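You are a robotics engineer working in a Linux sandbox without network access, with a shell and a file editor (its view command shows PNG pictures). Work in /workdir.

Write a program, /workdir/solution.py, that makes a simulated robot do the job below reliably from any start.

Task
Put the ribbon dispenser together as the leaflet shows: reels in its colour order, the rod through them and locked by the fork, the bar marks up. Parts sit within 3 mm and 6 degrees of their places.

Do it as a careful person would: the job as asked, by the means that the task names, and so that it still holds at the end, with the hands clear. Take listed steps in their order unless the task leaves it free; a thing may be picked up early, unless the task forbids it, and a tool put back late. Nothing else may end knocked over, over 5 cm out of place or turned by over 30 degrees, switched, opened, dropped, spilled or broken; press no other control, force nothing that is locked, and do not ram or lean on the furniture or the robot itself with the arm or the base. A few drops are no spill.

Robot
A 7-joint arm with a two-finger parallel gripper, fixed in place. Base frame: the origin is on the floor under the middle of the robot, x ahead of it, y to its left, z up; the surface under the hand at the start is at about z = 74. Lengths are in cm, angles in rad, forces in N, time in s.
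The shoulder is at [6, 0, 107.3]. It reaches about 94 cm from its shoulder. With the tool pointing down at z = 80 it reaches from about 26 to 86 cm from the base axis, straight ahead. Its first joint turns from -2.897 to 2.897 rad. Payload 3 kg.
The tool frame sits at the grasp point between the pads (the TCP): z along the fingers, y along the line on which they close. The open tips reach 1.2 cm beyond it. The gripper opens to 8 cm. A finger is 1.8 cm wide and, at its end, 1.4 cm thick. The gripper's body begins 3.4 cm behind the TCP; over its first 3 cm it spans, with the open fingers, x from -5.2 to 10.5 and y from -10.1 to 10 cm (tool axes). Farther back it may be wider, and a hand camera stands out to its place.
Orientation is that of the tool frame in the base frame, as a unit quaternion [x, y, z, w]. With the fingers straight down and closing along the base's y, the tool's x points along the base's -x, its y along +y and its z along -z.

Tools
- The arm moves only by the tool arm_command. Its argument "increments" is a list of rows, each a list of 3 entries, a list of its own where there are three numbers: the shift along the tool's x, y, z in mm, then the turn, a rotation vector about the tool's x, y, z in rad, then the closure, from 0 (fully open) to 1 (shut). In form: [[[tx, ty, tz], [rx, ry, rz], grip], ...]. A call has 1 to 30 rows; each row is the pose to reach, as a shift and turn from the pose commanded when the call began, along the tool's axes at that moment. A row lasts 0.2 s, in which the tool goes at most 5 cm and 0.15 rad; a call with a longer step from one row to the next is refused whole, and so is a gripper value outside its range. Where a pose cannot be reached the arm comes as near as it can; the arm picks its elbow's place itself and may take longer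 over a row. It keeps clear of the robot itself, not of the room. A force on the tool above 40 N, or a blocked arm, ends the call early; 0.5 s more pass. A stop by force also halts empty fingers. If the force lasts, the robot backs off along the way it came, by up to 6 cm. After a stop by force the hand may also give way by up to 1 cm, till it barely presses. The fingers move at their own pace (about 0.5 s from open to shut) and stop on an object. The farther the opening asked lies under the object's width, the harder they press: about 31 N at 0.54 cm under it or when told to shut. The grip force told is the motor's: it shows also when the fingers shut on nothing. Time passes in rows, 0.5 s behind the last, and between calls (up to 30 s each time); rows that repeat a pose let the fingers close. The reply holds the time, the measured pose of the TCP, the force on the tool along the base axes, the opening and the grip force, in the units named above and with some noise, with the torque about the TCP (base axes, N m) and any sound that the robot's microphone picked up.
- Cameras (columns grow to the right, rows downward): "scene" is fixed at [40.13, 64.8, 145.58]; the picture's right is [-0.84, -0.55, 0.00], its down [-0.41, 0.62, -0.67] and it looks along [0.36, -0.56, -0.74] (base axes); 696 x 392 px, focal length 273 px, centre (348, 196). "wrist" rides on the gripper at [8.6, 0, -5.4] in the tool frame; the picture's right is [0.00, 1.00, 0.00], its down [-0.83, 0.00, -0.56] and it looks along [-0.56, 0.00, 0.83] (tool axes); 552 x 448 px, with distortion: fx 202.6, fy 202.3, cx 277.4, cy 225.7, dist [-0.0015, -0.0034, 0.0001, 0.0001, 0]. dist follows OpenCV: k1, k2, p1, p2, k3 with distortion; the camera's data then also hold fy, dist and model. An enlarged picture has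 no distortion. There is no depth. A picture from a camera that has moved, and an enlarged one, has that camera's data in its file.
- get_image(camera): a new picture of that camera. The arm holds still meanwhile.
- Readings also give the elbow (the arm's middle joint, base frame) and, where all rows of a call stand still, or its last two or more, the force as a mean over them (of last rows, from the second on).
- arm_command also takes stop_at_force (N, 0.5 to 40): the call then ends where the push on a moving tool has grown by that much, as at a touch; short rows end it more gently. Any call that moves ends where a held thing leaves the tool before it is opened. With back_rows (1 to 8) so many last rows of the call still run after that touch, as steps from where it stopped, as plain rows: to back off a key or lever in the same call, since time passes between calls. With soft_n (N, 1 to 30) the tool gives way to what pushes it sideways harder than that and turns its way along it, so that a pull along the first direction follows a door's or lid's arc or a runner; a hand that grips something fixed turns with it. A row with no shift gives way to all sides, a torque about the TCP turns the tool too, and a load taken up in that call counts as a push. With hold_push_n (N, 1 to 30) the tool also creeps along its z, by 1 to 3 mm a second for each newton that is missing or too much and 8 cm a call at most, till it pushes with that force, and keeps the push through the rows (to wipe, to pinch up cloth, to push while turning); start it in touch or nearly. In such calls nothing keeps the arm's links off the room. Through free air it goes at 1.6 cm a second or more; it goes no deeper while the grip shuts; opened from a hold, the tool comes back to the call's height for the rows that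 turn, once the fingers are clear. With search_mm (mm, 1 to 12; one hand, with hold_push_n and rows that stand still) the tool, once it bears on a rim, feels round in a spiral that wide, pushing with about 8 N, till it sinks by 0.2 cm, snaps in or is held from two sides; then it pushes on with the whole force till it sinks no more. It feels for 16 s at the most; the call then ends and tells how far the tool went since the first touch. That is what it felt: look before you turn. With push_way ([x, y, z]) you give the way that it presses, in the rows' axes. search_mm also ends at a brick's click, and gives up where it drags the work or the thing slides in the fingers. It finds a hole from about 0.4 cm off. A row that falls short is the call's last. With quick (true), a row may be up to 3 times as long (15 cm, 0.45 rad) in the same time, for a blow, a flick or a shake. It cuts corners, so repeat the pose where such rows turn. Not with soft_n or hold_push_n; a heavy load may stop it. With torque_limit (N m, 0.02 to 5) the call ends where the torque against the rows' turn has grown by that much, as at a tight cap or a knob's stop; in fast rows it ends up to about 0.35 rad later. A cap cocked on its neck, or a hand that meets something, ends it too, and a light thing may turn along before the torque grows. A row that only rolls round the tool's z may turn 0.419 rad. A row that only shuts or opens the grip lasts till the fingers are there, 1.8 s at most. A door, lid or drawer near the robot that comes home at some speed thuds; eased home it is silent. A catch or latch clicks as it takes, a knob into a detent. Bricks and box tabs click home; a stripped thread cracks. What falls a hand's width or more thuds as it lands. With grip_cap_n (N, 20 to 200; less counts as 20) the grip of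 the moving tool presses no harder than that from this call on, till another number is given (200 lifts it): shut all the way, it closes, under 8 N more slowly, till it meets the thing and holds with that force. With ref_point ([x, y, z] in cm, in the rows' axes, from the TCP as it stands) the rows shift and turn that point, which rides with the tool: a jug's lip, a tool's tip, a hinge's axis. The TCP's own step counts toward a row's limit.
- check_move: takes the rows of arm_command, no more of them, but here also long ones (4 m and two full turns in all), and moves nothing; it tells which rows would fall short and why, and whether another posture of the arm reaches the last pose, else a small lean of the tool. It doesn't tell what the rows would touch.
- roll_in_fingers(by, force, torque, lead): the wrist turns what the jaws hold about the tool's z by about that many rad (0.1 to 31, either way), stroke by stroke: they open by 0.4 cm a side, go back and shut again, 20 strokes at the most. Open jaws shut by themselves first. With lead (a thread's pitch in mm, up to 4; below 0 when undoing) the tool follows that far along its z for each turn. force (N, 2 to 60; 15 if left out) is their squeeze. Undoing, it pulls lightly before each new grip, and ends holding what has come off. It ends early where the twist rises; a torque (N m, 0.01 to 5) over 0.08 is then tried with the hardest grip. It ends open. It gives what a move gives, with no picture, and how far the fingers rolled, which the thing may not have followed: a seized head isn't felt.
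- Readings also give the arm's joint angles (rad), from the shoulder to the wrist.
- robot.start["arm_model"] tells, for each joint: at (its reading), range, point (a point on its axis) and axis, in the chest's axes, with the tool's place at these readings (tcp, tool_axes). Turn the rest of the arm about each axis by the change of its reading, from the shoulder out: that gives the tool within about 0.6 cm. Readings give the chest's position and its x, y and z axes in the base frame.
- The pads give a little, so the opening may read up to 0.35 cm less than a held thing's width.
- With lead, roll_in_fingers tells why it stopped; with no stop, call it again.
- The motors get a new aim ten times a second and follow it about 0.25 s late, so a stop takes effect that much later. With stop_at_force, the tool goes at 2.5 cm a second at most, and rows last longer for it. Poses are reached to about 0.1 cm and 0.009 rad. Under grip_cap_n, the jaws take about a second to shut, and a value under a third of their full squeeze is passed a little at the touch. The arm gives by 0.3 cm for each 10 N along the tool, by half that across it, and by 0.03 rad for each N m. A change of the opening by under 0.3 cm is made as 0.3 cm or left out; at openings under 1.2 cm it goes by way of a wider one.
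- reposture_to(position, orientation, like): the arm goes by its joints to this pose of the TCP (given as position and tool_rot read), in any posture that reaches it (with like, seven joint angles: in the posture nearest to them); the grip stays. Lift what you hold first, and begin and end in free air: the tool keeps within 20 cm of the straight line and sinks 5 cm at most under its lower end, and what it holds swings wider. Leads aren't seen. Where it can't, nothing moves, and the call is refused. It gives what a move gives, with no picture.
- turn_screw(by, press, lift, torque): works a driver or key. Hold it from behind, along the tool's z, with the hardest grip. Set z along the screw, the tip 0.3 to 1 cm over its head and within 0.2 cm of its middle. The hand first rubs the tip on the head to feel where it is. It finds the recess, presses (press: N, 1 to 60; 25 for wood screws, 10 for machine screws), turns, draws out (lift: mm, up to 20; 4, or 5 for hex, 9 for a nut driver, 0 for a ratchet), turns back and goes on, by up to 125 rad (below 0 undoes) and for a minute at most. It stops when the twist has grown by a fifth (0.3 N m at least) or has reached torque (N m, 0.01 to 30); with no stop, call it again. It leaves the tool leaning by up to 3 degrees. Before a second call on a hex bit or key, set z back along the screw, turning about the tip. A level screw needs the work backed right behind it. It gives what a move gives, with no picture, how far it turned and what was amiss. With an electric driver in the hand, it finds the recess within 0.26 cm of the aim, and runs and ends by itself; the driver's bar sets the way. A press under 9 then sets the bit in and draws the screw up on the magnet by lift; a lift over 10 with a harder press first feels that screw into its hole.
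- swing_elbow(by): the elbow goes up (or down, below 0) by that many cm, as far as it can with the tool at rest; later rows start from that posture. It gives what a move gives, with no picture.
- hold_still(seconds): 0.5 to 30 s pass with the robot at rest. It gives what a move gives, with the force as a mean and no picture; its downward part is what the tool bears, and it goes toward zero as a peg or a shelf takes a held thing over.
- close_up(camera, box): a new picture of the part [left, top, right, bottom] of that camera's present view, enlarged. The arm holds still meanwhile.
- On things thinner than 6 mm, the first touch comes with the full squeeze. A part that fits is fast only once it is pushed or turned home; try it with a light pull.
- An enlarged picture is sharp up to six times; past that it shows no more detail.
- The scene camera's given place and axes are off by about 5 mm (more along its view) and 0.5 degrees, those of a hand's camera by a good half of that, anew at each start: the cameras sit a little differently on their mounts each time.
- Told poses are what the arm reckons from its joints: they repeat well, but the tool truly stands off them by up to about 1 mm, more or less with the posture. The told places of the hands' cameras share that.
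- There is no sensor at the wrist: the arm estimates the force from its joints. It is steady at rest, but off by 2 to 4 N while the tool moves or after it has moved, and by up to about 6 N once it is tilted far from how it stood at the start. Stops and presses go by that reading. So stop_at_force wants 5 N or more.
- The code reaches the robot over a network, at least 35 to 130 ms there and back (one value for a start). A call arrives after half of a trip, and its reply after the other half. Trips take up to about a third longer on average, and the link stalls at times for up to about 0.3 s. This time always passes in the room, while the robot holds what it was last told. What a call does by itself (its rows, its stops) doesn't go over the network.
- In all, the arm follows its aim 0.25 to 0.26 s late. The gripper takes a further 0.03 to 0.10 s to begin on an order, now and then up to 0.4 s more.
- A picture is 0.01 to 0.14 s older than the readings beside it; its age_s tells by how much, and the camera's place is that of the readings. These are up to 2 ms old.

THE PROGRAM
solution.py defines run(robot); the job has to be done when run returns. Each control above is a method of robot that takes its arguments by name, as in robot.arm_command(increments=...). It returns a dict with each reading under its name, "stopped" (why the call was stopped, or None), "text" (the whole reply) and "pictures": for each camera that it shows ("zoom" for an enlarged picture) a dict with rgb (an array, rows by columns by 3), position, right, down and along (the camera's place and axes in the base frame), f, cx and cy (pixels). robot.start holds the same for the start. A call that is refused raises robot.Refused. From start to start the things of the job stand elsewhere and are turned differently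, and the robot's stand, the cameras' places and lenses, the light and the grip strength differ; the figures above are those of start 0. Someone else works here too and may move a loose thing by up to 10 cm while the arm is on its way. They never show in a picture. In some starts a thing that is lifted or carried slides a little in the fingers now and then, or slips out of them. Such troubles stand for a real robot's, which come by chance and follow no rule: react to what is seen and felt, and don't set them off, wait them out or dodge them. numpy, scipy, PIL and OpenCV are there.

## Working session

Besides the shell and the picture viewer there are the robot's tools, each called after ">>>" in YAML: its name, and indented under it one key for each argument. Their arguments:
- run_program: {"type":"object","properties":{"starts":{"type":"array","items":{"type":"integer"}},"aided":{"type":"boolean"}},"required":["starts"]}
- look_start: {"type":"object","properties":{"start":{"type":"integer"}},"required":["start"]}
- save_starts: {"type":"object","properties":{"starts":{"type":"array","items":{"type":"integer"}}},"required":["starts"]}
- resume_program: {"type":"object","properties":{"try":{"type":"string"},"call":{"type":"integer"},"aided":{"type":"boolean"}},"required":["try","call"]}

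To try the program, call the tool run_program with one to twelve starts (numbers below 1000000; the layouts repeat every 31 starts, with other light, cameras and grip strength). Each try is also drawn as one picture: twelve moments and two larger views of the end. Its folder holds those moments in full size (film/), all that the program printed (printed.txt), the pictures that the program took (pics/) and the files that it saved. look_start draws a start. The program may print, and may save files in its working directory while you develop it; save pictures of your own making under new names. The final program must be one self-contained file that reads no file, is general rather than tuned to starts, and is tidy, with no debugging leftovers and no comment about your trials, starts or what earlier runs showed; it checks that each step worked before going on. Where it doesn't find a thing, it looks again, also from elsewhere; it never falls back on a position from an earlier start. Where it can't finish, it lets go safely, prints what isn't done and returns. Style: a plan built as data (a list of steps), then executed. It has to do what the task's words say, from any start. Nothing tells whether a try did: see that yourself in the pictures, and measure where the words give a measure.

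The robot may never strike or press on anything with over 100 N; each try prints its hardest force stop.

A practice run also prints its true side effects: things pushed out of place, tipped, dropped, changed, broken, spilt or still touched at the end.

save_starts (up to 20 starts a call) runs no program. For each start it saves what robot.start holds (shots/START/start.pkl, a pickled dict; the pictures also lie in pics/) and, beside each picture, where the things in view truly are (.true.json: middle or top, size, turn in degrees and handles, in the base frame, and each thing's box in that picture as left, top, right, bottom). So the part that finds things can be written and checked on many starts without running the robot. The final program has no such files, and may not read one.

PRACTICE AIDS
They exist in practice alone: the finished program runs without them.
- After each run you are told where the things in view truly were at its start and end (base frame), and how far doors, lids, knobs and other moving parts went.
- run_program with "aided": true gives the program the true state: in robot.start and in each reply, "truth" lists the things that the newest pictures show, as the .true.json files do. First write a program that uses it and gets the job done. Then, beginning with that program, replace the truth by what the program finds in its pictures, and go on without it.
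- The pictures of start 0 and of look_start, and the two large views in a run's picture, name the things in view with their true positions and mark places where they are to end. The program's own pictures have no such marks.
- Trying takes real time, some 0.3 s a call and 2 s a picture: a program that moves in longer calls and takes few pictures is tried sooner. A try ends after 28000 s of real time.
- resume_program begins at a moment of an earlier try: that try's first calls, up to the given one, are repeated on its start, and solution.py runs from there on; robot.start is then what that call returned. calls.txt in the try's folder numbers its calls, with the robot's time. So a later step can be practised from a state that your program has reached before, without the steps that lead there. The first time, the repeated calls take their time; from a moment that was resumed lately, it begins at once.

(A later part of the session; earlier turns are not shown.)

View /tmp/a.png

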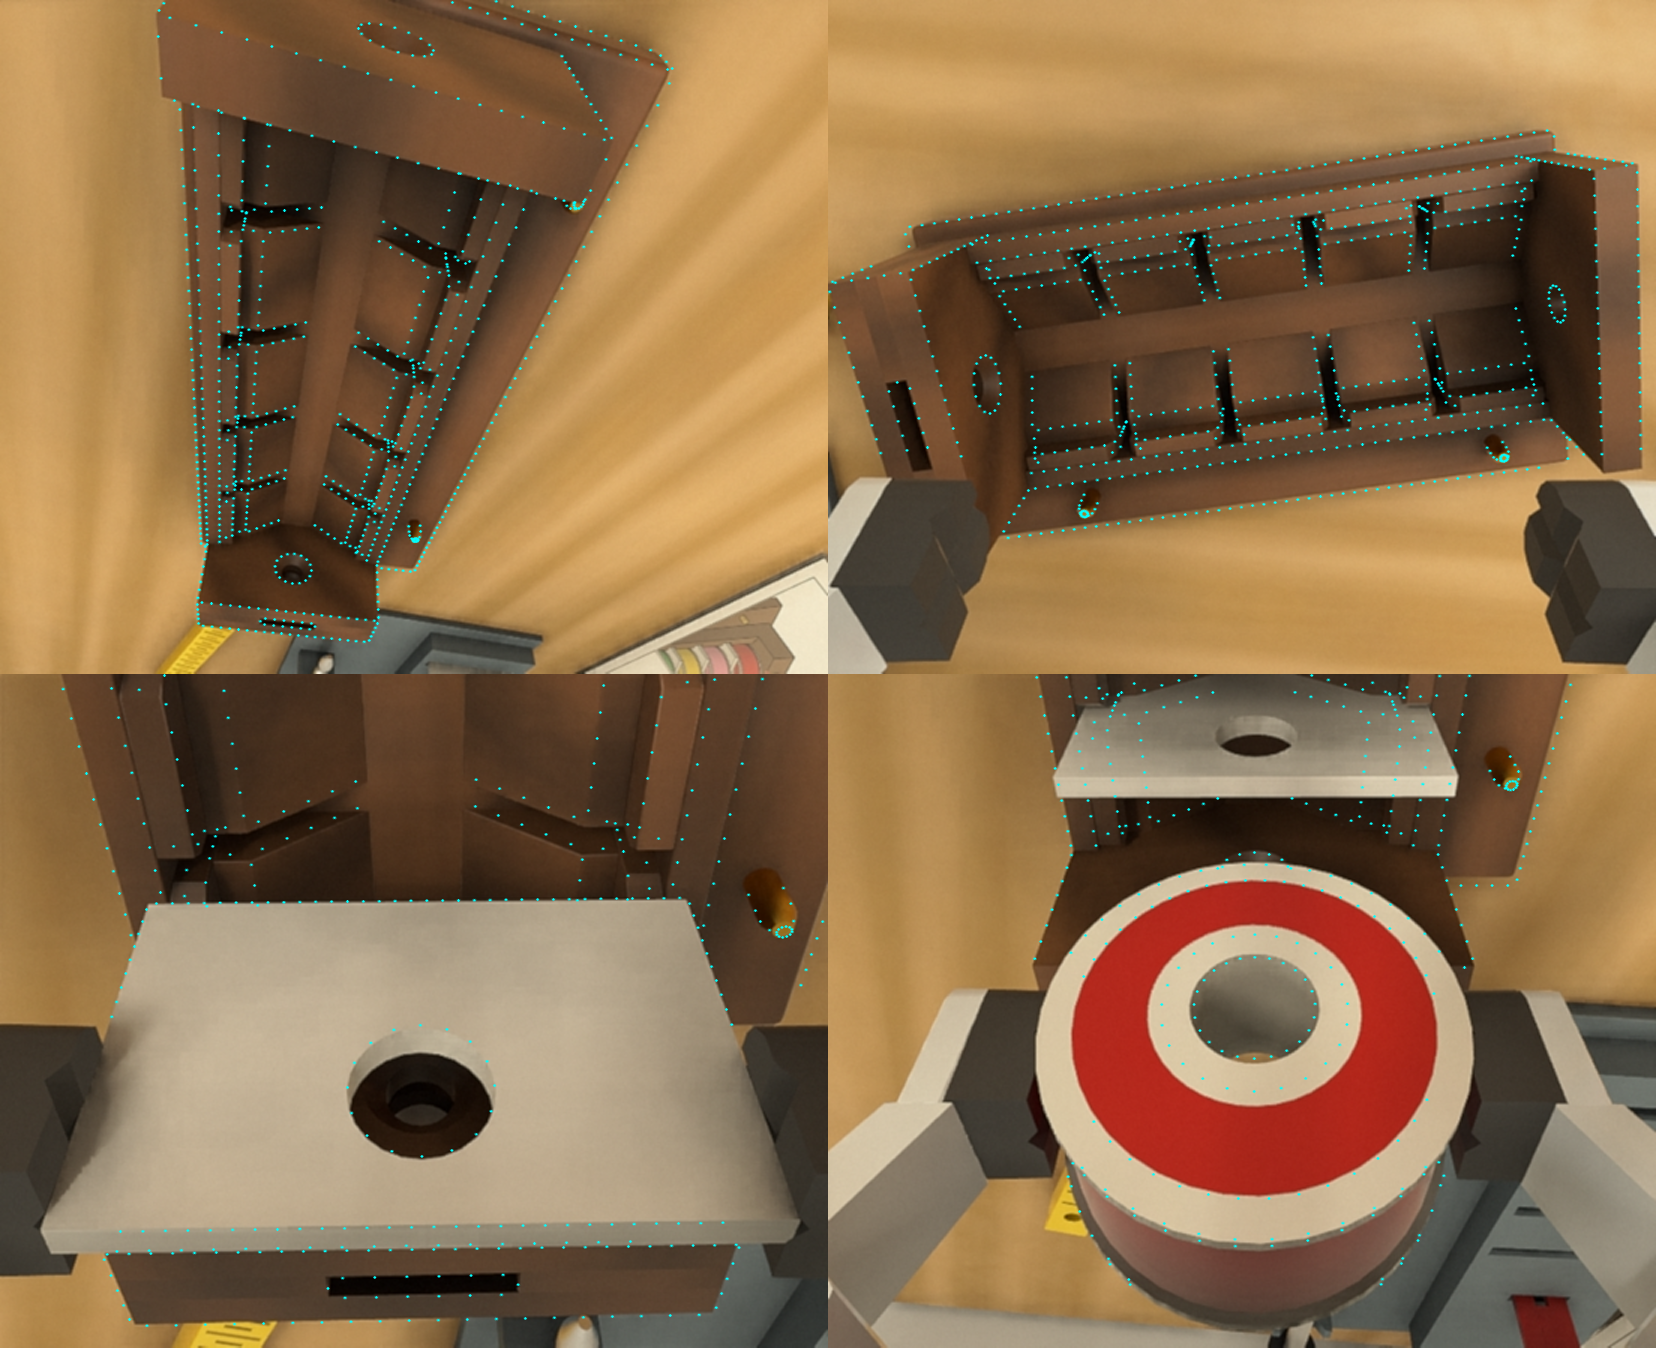

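```bash
cd /workdir && ls && wc -l src/*.py
```

```text
build.py
cal.pkl
cal0.py
collect.py
dev.py
dv.py
hook.py
lg.sh
lib0.py
m1.py
m2.py
m3.py
mont.py
pics
prog.py
runs
shots
solution.py
src
start0
summ.py
t1.py
t2.py
t3.py
worlds.pkl
    99 src/10_geom.py
   294 src/20_shapes.py
   121 src/25_kinds.py
   131 src/30_world.py
   231 src/40_arm.py
   217 src/50_view.py
   280 src/60_fit.py
   256 src/70_look.py
   307 src/80_plan.py
   224 src/90_work.py
  2160 total
```

```bash
cd /workdir && cat src/00* src/10_geom.py src/20_shapes.py src/25_kinds.py 2>/dev/null
```

```text
"""Puts the ribbon dispenser together as its leaflet shows.

Lengths are in cm and angles in degrees (joint angles in rad). A pose is a 4 x 4 matrix in the
base frame. Every thing has a model of convex solids, which serves both to find it in the
pictures and to keep the hand clear of it.
"""
import itertools
from contextlib import contextmanager
from dataclasses import dataclass
from functools import cache, cached_property

import cv2
import numpy as np
from scipy import ndimage
from scipy.spatial import ConvexHull
from scipy.spatial.transform import Rotation


class Trouble(Exception):
    """Something went otherwise than planned; the step may be tried again."""


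# ------------------------------------------------------------------------------------ poses

def shift(x=0.0, y=0.0, z=0.0):
    pose = np.eye(4)
    pose[:3, 3] = x, y, z
    return pose


def turn(axis, degrees):
    pose = np.eye(4)
    pose[:3, :3] = Rotation.from_euler(axis, degrees, degrees=True).as_matrix()
    return pose


def make_pose(position, rotation):
    pose = shift(*position)
    pose[:3, :3] = rotation
    return pose


def inverse(pose):
    return make_pose(-pose[:3, :3].T @ pose[:3, 3], pose[:3, :3].T)


def moved(pose, points):
    return np.asarray(points, float) @ pose[:3, :3].T + pose[:3, 3]


def raised(pose, height):
    return shift(z=height) @ pose


def nudged(pose, step, pivot=None):
    """The pose shifted by step[:3] and turned by the rotation vector step[3:] about a point."""
    pivot = pose[:3, 3] if pivot is None else pivot
    spin = Rotation.from_rotvec(step[3:]).as_matrix()
    return make_pose(pivot + step[:3] + spin @ (pose[:3, 3] - pivot), spin @ pose[:3, :3])


def step_between(start, end):
    spin = Rotation.from_matrix(end[:3, :3] @ start[:3, :3].T).as_rotvec()
    return np.r_[end[:3, 3] - start[:3, 3], spin]


def apart(first, second):
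    """The distance and the angle between two poses."""
    step = step_between(first, second)
    return np.linalg.norm(step[:3]), np.degrees(np.linalg.norm(step[3:]))


def between(start, end, count):
    """So many poses on the straight way, the end included."""
    step = step_between(start, end)
    return [nudged(start, step * (k + 1) / count) for k in range(count)]


def along_path(poses, spacing=1.5):
    """The given poses, and others on the straight ways between them."""
    yield poses[0]
    for start, end in zip(poses, poses[1:]):
        distance, angle = apart(start, end)
        yield from between(start, end, int(np.ceil((distance + angle / 4) / spacing - 0.01)))


def unit(vectors):
    return vectors / np.maximum(np.linalg.norm(vectors, axis=-1, keepdims=True), 1e-9)


def heading(vector):
    return np.degrees(np.arctan2(vector[1], vector[0]))


def tool_down(position, yaw, tilt=0.0):
    """The tool pointing down; its camera looks along yaw, and a tilt lowers the camera."""
    return shift(*position) @ turn("z", yaw) @ turn("y", 180 - tilt)


# ----------------------------------------------------------------------------------- shapes

class Solid:
    """The convex hull of some corners, in one colour."""

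    def __init__(self, corners, colour=None, crisp=True):
        self.corners, self.colour, self.crisp = np.asarray(corners, float), colour, crisp
        self.hull = ConvexHull(self.corners)
        _, first = np.unique(np.round(self.hull.equations, 4) + 0.0, axis=0, return_index=True)
        self.planes = self.hull.equations[first]

    def edges(self):
        """Each edge as its two ends and the normals of the two faces that meet there."""
        normals = self.hull.equations[:, :3]
        for face, neighbours in enumerate(self.hull.neighbors):
            for corner, other in enumerate(neighbours):
                if other > face and normals[face] @ normals[other] < 0.9995:
                    ends = self.corners[np.delete(self.hull.simplices[face], corner)]
                    yield ends[0], ends[1], normals[face], normals[other]

    def scatter(self, spacing):
        """Points spread over the faces, with their normals."""
        triangles = self.corners[self.hull.simplices]
        sides = triangles[:, 1:] - triangles[:, :1]
        areas = np.linalg.norm(np.cross(sides[:, 0], sides[:, 1]), axis=1) / 2
        count = np.arange(int(areas.sum() / spacing ** 2) + 1)
        faces = np.searchsorted(np.cumsum(areas) / areas.sum(), (count + 0.5) / len(count))
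        mix = np.outer(count, (0.7548777, 0.5698403)) % 1
        mix = np.where(mix.sum(1, keepdims=True) > 1, 1 - mix, mix)
        points = triangles[faces, 0] + np.einsum("nk,nkd->nd", mix, sides[faces])
        return points, self.hull.equations[faces, :3]


def span(half_or_range):
    return (-half_or_range, half_or_range) if np.isscalar(half_or_range) else half_or_range


def box(x, y, z, colour=None, crisp=True):
    """Each extent is a half width or a range."""
    return Solid(list(itertools.product(span(x), span(y), span(z))), colour, crisp)


def prism(axis, extent, outline, colour=None, crisp=True):
    return Solid([np.insert(point, axis, end) for point in np.array(outline, float)
                  for end in span(extent)], colour, crisp)


def ring(axis, centre, radius, sides=24):
    angles = (np.arange(sides) + 0.5) * 2 * np.pi / sides
    radius = radius * 2 / (1 + np.cos(np.pi / sides))
    return np.insert(radius * np.c_[np.cos(angles), np.sin(angles)], axis, 0.0, axis=1) + centre


def lathe(axis, profile, colour, centre=(0, 0, 0), sides=24):
    """A round solid; the profile lists (place along the axis, radius)."""
    return Solid(np.vstack([ring(axis, centre + np.eye(3)[axis] * along, radius, sides)
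                            for along, radius in profile]), colour)


def rectangle(x, y, z):
    (left, right), (near, far) = span(x), span(y)
    return np.array([(left, near, z), (right, near, z), (right, far, z), (left, far, z)], float)


def stations(start, end, spacing):
    count = max(1, round(np.linalg.norm(end - start) / spacing))
    return start + np.outer((np.arange(count) + 0.5) / count, end - start)


class Shape:
    """Solids, plus marks: outlines drawn on a face, each given with that face's normal."""

    def __init__(self, solids, marks=(), grain=0.3, paint=None, detail=700):
        self.solids, self.marks, self.grain = solids, marks, grain
        self.paint, self.detail = paint, detail
        self.planes = np.vstack([solid.planes for solid in solids])
        self.firsts = np.cumsum([0] + [len(solid.planes) for solid in solids[:-1]])
        self.corners = np.vstack([solid.corners for solid in solids])
        self.low, self.high = self.corners.min(0), self.corners.max(0)
        self.centre = (self.low + self.high) / 2
        self.radius = np.linalg.norm(self.corners - self.centre, axis=1).max()
        self.colours = [COLOURS.index(solid.colour) for solid in solids if solid.colour]

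    def gap(self, points, radii=0.0):
        """A lower bound of the distance to each point or ball, below zero inside."""
        gaps = np.maximum(self.low - points, points - self.high).max(1)
        near = gaps - radii < 1.5
        if near.any():
            heights = self.planes[:, :3] @ points[near].T + self.planes[:, 3:]
            gaps[near] = np.maximum.reduceat(heights, self.firsts).min(0).clip(gaps[near])
        return gaps - radii

    def hides(self, points, eye, slack=0.03):
        """Which points are hidden from the eye by this shape."""
        hidden = np.zeros(len(points), bool)
        rays = eye - points
        nearest = np.clip(np.sum((self.centre - points) * rays, 1) / np.sum(rays ** 2, 1), 0, 1)
        near = np.linalg.norm(points + nearest[:, None] * rays - self.centre, axis=1) < self.radius
        heights = self.planes[:, :3] @ points[near].T + self.planes[:, 3:] + slack
        slopes = self.planes[:, :3] @ rays[near].T
        crossing = -heights / np.where(np.abs(slopes) < 1e-9, 1e-9, slopes)
        enter = np.maximum.reduceat(np.where(slopes <= -1e-9, crossing, 0), self.firsts)
        leave = np.minimum.reduceat(np.where(slopes > -1e-9, crossing, 1), self.firsts)
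        hidden[near] = (enter.clip(0) < leave.clip(None, 1)).any(0)
        return hidden

    @cached_property
    def outline(self):
        """Points on the edges, each with its tangent, two face normals and a weight."""
        edges = [(*edge, 1.0 if solid.crisp else 0.2)
                 for solid in self.solids for edge in solid.edges()]
        for loop, normal in self.marks:
            edges += [(start, end, normal, normal, 1.0)
                      for start, end in zip(loop, np.roll(loop, -1, 0))][len(loop) == 2:]
        rows = []
        for start, end, first, second, weight in edges:
            points = stations(start, end, self.grain)
            weight *= min(1.0, np.linalg.norm(end - start) / self.grain)
            rows += [np.r_[point, unit(end - start), first, second, weight] for point in points]
        rows = np.array(rows)
        rows = rows[self.gap(rows[:, :3] + 0.04 * unit(rows[:, 6:9] + rows[:, 9:12])) > -0.005]
        return rows[:, :3], rows[:, 3:6], rows[:, 6:9], rows[:, 9:12], rows[:, 12]

    @cached_property
    def skin(self):
        """Points on the open faces, with their normals, colours and the area of each."""
        spacing = np.sqrt(sum(solid.hull.area for solid in self.solids) / self.detail)
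        patches = [solid.scatter(spacing) for solid in self.solids]
        points, normals = (np.vstack(part) for part in zip(*patches))
        colours = np.repeat(self.colours, [len(patch[0]) for patch in patches])
        if self.paint:
            colours = self.paint(points, colours)
        bare = (self.gap(points + 0.03 * normals) > 0) & (colours >= 0)
        return points[bare], normals[bare], colours[bare], spacing ** 2

    @cached_property
    def probes(self):
        """Points that stand for the shape when it is checked against others."""
        points = np.vstack([self.corners, self.outline[0], self.skin[0]])
        cells = np.round(points / min(0.5 + self.radius / 40, 1.0))
        return points[np.unique(cells, axis=0, return_index=True)[1]]


X, Y, Z = np.eye(3)
RIBBONS = ("red", "pink", "yellow", "green", "blue", "purple")
COLOURS = ("wood", "walnut", "slate", "pale", "black", "ink") + RIBBONS

# The dispenser's origin lies under the middle of its trough. Its x runs from the thick wall
# (fork) to the thin wall (knob), and the pegs are on its -y side.
AXIS_HEIGHT, WALL_TOP, PLATE_TOP = 4.04, 6.4, 1.4
THIN_WALL, THICK_WALL, FORK_SLOT = (8.25, 9.25), (-10.3, -8.25), (-9.6, -9.05)
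REEL_PLACES, DIVIDER_PLACES = (-6.6, -3.3, 0.0, 3.3, 6.6), (-4.95, -1.65, 1.65, 4.95)
PEG_X, PEG_Y = 7.0, -5.6
BOARD_SLOTS = [shift(x, 4.2, 2.8) for x in (-10.5, -7, -3.5, 0)]   # where it holds dividers


def dispenser_shape():
    solids = [box((-10.9, 9.5), (-6.8, 4.6), (0, PLATE_TOP), "walnut", crisp=False)]
    solids += [box(wall, 4, (PLATE_TOP, WALL_TOP), "walnut") for wall in (THIN_WALL, THICK_WALL)]
    for side in (-1, 1):
        solids.append(box(8.25, (3.45 * side, 4 * side), (PLATE_TOP, 3.2), "walnut"))
        solids.append(lathe(2, [(PLATE_TOP, 0.27), (2.1, 0.27), (2.45, 0.12)], "yellow",
                            (PEG_X * side, PEG_Y, 0), 12))
        cradle = np.array([(0.72, PLATE_TOP), (2.35, 2.5), (2.9, 2.5), (2.9, PLATE_TOP)])
        for x in REEL_PLACES:
            left, right = x - 1.4, x + 1.4
            rib = [(left, PLATE_TOP), (left, 2.8), (left + 0.2, 3.1), (right - 0.2, 3.1),
                   (right, 2.8), (right, PLATE_TOP)]
            solids.append(prism(0, (left, right), cradle * (side, 1), "walnut"))
            solids.append(prism(1, (2.9 * side, 3.45 * side), rib, "walnut"))
    holes = [(THIN_WALL[1], 0.75, X), (THIN_WALL[0], 0.53, -X),
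             (THICK_WALL[1], 0.85, X), (THICK_WALL[0], 0.53, -X)]
    marks = [(ring(0, (x, 0, AXIS_HEIGHT), radius, 16), way) for x, radius, way in holes]
    return Shape(solids, marks + [(rectangle(FORK_SLOT, 1.25, WALL_TOP), Z)], 0.4)


def reel_shape(colour):
    def paint(points, colours):
        radius = np.hypot(points[:, 1], points[:, 2])
        face = np.abs(points[:, 0]) > 1.09
        colours = np.where(face & (radius > 1.15) & (radius < 2.25), COLOURS.index(colour), colours)
        return np.where(face & (radius < 0.75), -1, colours)

    solids = [lathe(0, [(-0.96, 2.5), (0.96, 2.5)], colour)]
    solids += [lathe(0, [(0.96 * side, 2.6), (1.1 * side, 2.6)], "pale") for side in (-1, 1)]
    marks = [(ring(0, 1.1 * side * X, radius), side * X)
             for side in (-1, 1) for radius in (0.75, 1.15, 2.25)]
    return Shape(solids, marks, 0.35, paint)


def divider_shape():
    marks = [(ring(0, (0.2 * side, 0, 0.6), 0.75, 16), side * X) for side in (-1, 1)]
    return Shape([box(0.2, 3.35, 2.0, "pale")], marks, 0.2)


def rod_shape():
    profiles = [[(-11.65, 0.08), (-10.8, 0.44), (-10.5, 0.44), (-10.3, 0.22)],
                [(-10.3, 0.22), (-9.55, 0.22)], [(-9.55, 0.44), (8.9, 0.44)]]
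    knob = lathe(0, [(8.9, 1.2), (11.7, 1.2)], "black")
    return Shape([lathe(0, profile, "pale", sides=16) for profile in profiles] + [knob], grain=0.25)


def fork_shape():
    prong = np.array([(1.2, -1.05), (1.2, -2.35), (1.0, -2.6), (0.65, -2.6), (0.3, -2.1),
                      (0.3, -1.05)])
    solids = [box(0.65, 1.2, (0.8, 2.6), "red"), box(0.21, 1.2, (-1.05, 0.8), "red")]
    return Shape(solids + [prism(0, 0.21, prong * (side, 1), "red") for side in (-1, 1)], grain=0.1)


def bar_shape():
    marks = [(ring(2, (x, 0, 0.7 * side), 0.35, 12), side * Z)
             for x in (-PEG_X, PEG_X) for side in (-1, 1)]
    marks += [(np.array([(x, -0.7, 0.7), (x, 0.7, 0.7)]), Z) for x in np.linspace(-5.8, 5.8, 13)]
    return Shape([box(8.5, 0.9, 0.7, "yellow")], marks, 0.25)


def board_shape():
    solids = [box(13.5, 8.5, (0, 0.58), "slate"), box(12.5, (0.15, 8.15), (0.58, 2.05), "slate")]
    rest = np.array([(0, 0.58), (0, 2.2), (1.35, 3.15), (1.65, 2.7), (1.65, 0.58)])
    solids += [prism(0, (x - 0.65, x + 0.65), rest * (side, 1) - (6.5, 0), "slate", crisp=False)
               for x in (-6, 6) for side in (-1, 1)]
    return Shape(solids, [(rectangle((4.18, 4.82), (2.9, 5.5), 2.05), Z)], 0.6)


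def tray_shape():
    ridge = np.array([(0.78, 0.6), (2.35, 1.7), (2.9, 1.2), (2.9, 0.6)])
    solids = [prism(0, 8.7, ridge * (side, 1) + (y, 0), "slate")
              for y in (-4.8, 4.8) for side in (-1, 1)]
    return Shape([box(9.5, 9.5, (0, 0.6), "slate")] + solids, grain=0.6)


# The leaflet's page leans back from its foot. Its last panel draws the dispenser from above.
PAGE = turn("x", 60)
PLAN_VIEW = PAGE @ shift(14.95, 7.1, 0) @ np.diag([0.395, 0.395, 0, 1])


def leaflet_shape():
    def paint(points, colours):
        x, y, depth = moved(inverse(PAGE), points).T
        drawn = np.min([np.maximum(np.abs(x - a) - width, np.abs(y - b) - height)
                        for a, b, width, height in drawings], axis=0)
        colours = np.where(drawn < 0, COLOURS.index("ink"), colours)
        telling = (drawn < 0) | ((drawn > 1.3) & (drawn < 2)) | (y < 1.2)
        return np.where(telling & (depth > -0.01), colours, -1)

    drawings = [(-15.3, 18.8, 3, 1.5), (4.8, 6.6, 3.2, 1.6), (14.7, 6.7, 3.9, 2.2)]
    page = moved(PAGE, rectangle(21, (0.3, 30.3), 0))
    lines = [[(x, 1, 0), (x, 27.2, 0)] for x in (-20.1, -10.05, 0, 10.05, 20.1)]
    lines += [[(-20.1, y, 0), (20.1, y, 0)] for y in (1, 14.1, 27.2)]
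    loops = [moved(PAGE, line) for line in lines]
    loops.append(moved(PLAN_VIEW, rectangle((-10.65, 9.5), (-6.7, 4.55), 0)))
    solids = [Solid(np.vstack([page, page - 0.4 * PAGE[:3, 2]]), "pale"),
              Solid(np.vstack([page - 0.2 * PAGE[:3, 2], rectangle(20, (1, 19), 0)]), "ink", False)]
    return Shape(solids, [(loop, PAGE[:3, 2]) for loop in loops], 0.8, paint, 15000)


def finger_solids(opening):
    pad, shank = rectangle(0.9, (0, 1.5), 1.2), rectangle(1.05, (0, 2.65), -3.4)
    parts = [np.vstack([pad, rectangle(0.9, (0, 1.65), -0.6)]),
             np.vstack([rectangle(0.9, (0.6, 1.65), -0.6), shank])]
    return [Solid((part + Y * opening / 2) * (1, side, 1)) for part in parts for side in (-1, 1)]


def palm_solids():
    """The gripper's body, the box on one side of it, and the camera on its stalk."""
    body = np.vstack([rectangle(1.3, 10.1, -3.4), rectangle(2, 10.1, -4.2), rectangle(3, 10.1, -15)])
    return [Solid(body), box((-5.2, -2), 1.65, (-8.1, -4.5)),
            prism(1, 1.4, [(9.5, -4.9), (11, -7), (9, -8.3), (7.4, -6.2)]),
            prism(1, 0.6, [(2, -9), (2, -10.3), (8.5, -7.9), (8, -6.8)])]


def surface_points(solids, spacing):
    points = [solid.corners for solid in solids] + [solid.scatter(spacing)[0] for solid in solids]
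    points += [stations(*edge[:2], spacing) for solid in solids for edge in solid.edges()]
    return np.vstack(points)


FINGER_POINTS = surface_points(finger_solids(0.0)[1::2], 0.55)
PALM_POINTS = np.vstack([surface_points(palm_solids()[:1], 1.8),
                         surface_points(palm_solids()[1:], 1.0)])


@cache
def hand_shape(opening):
    return Shape(finger_solids(opening) + palm_solids())


def hand_probes(opening):
    """Small balls that cover the hand, in the tool frame: their centres and radii."""
    finger = FINGER_POINTS + Y * opening / 2
    radii = np.r_[np.zeros(2 * len(finger)), np.full(len(PALM_POINTS), 0.2)]
    return np.vstack([finger, finger * (1, -1, 1), PALM_POINTS]), radii


# ------------------------------------------------------------------------------------ kinds

PAD = np.array([(x, 0, z) for x in np.linspace(-0.85, 0.85, 18) for z in np.linspace(-0.55, 1.15, 18)])


@dataclass(eq=False)
class Grip:
    tool: np.ndarray    # the tool's pose in the thing's frame
    width: float
    cost: float
    seats: bool         # it holds the thing exactly enough to put it into its seat


@dataclass
class Pinch:
    """Two opposite sides of a box, by which the fingers can hold a thing near some spots."""
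    axis: int
    sides: Solid
    spots: list
    cost: float = 0.0
    seats: bool = False
    square: bool = False                    # the fingers come square on, from the thing's top
    depths: tuple = (0.3, 0.6, 0.85, 1.1)   # how far beyond the TCP a spot may lie

    def grips(self):
        low, high = self.sides.corners.min(0), self.sides.corners.max(0)
        closing = [turn("z", -90), SAME, turn("x", 90)][self.axis] @ turn("y", 180)
        leans, asides = ([0], [0]) if self.square else (range(0, 360, 10), (-0.45, 0, 0.45))
        turns = [closing @ turn("y", lean) @ turn("z", flip) for lean in leans for flip in (0, 180)]
        tools = [shift(*spot) @ each @ shift(aside, 0, -depth)
                 for spot, each, aside, depth in itertools.product(self.spots, turns, asides, self.depths)]
        pads = np.array([moved(tool, PAD) for tool in tools])
        holds = np.all((pads >= low) & (pads <= high), axis=2).mean(1)
        return [Grip(tool, (high - low)[self.axis], self.cost - np.log(hold), self.seats)
                for tool, hold in zip(tools, holds / holds.max()) if hold > 0.07]


@dataclass(eq=False)
class Kind:
    """What is known beforehand of one kind of thing."""
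    shape: Shape
    tell: str                     # the colour that gives it away
    rests: tuple = (np.eye(4),)   # the ways it can lie on a flat top, the handiest first
    twins: tuple = ()             # turns after which it looks much the same
    anchor: np.ndarray = None     # where that colour is, if not all over
    level: bool = False           # it always stands flat on the table
    round: bool = False           # it is the same all round its x axis
    reversible: bool = True       # it is the same after half a turn about its z axis
    pinches: tuple = ()

    def __post_init__(self):
        self.anchor = self.shape.centre if self.anchor is None else self.anchor
        self.rests = [raised(rest, -moved(rest, self.shape.corners)[:, 2].min())
                      for rest in self.rests]

    @cached_property
    def grips(self):
        return [grip for pinch in self.pinches for grip in pinch.grips()]

    def alike(self, pose):
        """The poses that can't be told from this one."""
        poses = [pose, pose @ turn("z", 180)] if self.reversible else [pose]
        if not self.round:
            return poses
        return [each @ turn("x", spin - heading(each[2, [2, 1]]))
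                for each in poses for spin in range(0, 360, 15)]


def about(point, rotation):
    return shift(*point) @ rotation @ shift(*-np.array(point))


def along(axis, *places):
    return [axis * place for place in places]


SAME = np.eye(4)
DISPENSER = Kind(dispenser_shape(), "walnut", twins=(about((-0.7, -1.1, 0), turn("z", 180)),),
                 level=True)
BOARD = Kind(board_shape(), "slate", twins=(turn("z", 180),), level=True)
TRAY = Kind(tray_shape(), "slate", twins=(turn("z", 90),), level=True)
LEAFLET = Kind(leaflet_shape(), "walnut", anchor=moved(PAGE, (10, 6.7, 0)), level=True)

DIVIDER = Kind(
    divider_shape(), "pale", rests=(SAME, turn("y", 90)), twins=(turn("y", 180),),
    pinches=(Pinch(1, box(0.2, 3.35, 2), along(Z, 1.2), seats=True, square=True),
             Pinch(0, box(0.2, 3.35, 2), along(Z, 1.6), 0.6, seats=True, square=True),
             Pinch(1, box(0.2, 3.35, 2), along(Z, -1.2, 0, 1.2), 0.3),
             Pinch(0, box(0.2, 3.35, 2), [(0, y, z) for y in (-2.4, 0, 2.4) for z in (-1.2, 1.6)],
                   0.3, depths=(0.4, 0.9))))
REEL_PINCHES = (Pinch(1, box(0.96, 2.54, 0.5), [0 * X], seats=True, square=True, depths=(0.6,)),
                Pinch(1, box(0.96, 2.54, 0.5), along(X, -0.4, 0, 0.4), 0.2, depths=(0.3, 0.6)),
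                Pinch(0, box(1.1, 2, 2), along(Z, 1.6), 0.4, square=True))
REELS = {colour: Kind(reel_shape(colour), colour, rests=(SAME, turn("y", 90)), round=True,
                      pinches=REEL_PINCHES) for colour in RIBBONS}
ROD = Kind(
    rod_shape(), "black", rests=(turn("y", -2.2),), anchor=10.3 * X, round=True, reversible=False,
    pinches=(Pinch(1, box(8.9, 0.44, 0.3), along(X, 7.4, 5, 2.6), seats=True, square=True,
                   depths=(0.3,)),
             Pinch(1, box(8.9, 0.44, 0.3), along(X, 7.4, 5, 1, -4), 0.2, depths=(0.6, 0.85)),
             Pinch(1, box((8.9, 11.7), 1.2, 0.4), along(X, 10.3), 0.4, depths=(0.3, 0.6)),
             Pinch(0, box((8.9, 11.7), 0.9, (0.5, 1.2)), [(10.3, 0, 0.9)], 1.0, square=True,
                   depths=(0.9,))))
FORK = Kind(
    fork_shape(), "red", rests=(turn("y", 90), turn("x", 90), turn("y", 180), SAME),
    twins=(turn("x", 180),),
    pinches=(Pinch(0, box(0.65, 1.2, (0.8, 2.6)), along(Z, 1.7), seats=True),
             Pinch(1, box(0.65, 1.2, (0.8, 2.6)), along(Z, 1.7, 2.1), 0.2, seats=True),
             Pinch(1, box(0.21, 1.2, (-2.35, 0.8)), along(Z, -1.2), 1.0),
             Pinch(2, box(0.21, 1.0, 2.6), [0 * X], 1.0)))
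BAR = Kind(
    bar_shape(), "yellow", rests=(SAME, turn("y", 90), turn("x", 90)), twins=(turn("x", 180),),
    pinches=(Pinch(1, box(8.5, 0.9, 0.7), along(Z, 0.7), seats=True, square=True, depths=(0.8,)),
             *(Pinch(axis, box(8.5, 0.9, 0.7), along(X, -6, 0, 6), 0.2) for axis in (1, 2))))

DIVIDERS = [f"divider {number}" for number in (1, 2, 3, 4)]
CAST = [("dispenser", DISPENSER), ("leaflet", LEAFLET), ("board", BOARD), ("tray", TRAY),
        ("bar", BAR), *((f"{colour} reel", REELS[colour]) for colour in RIBBONS),
        *((name, DIVIDER) for name in DIVIDERS), ("rod", ROD), ("fork", FORK)]
```

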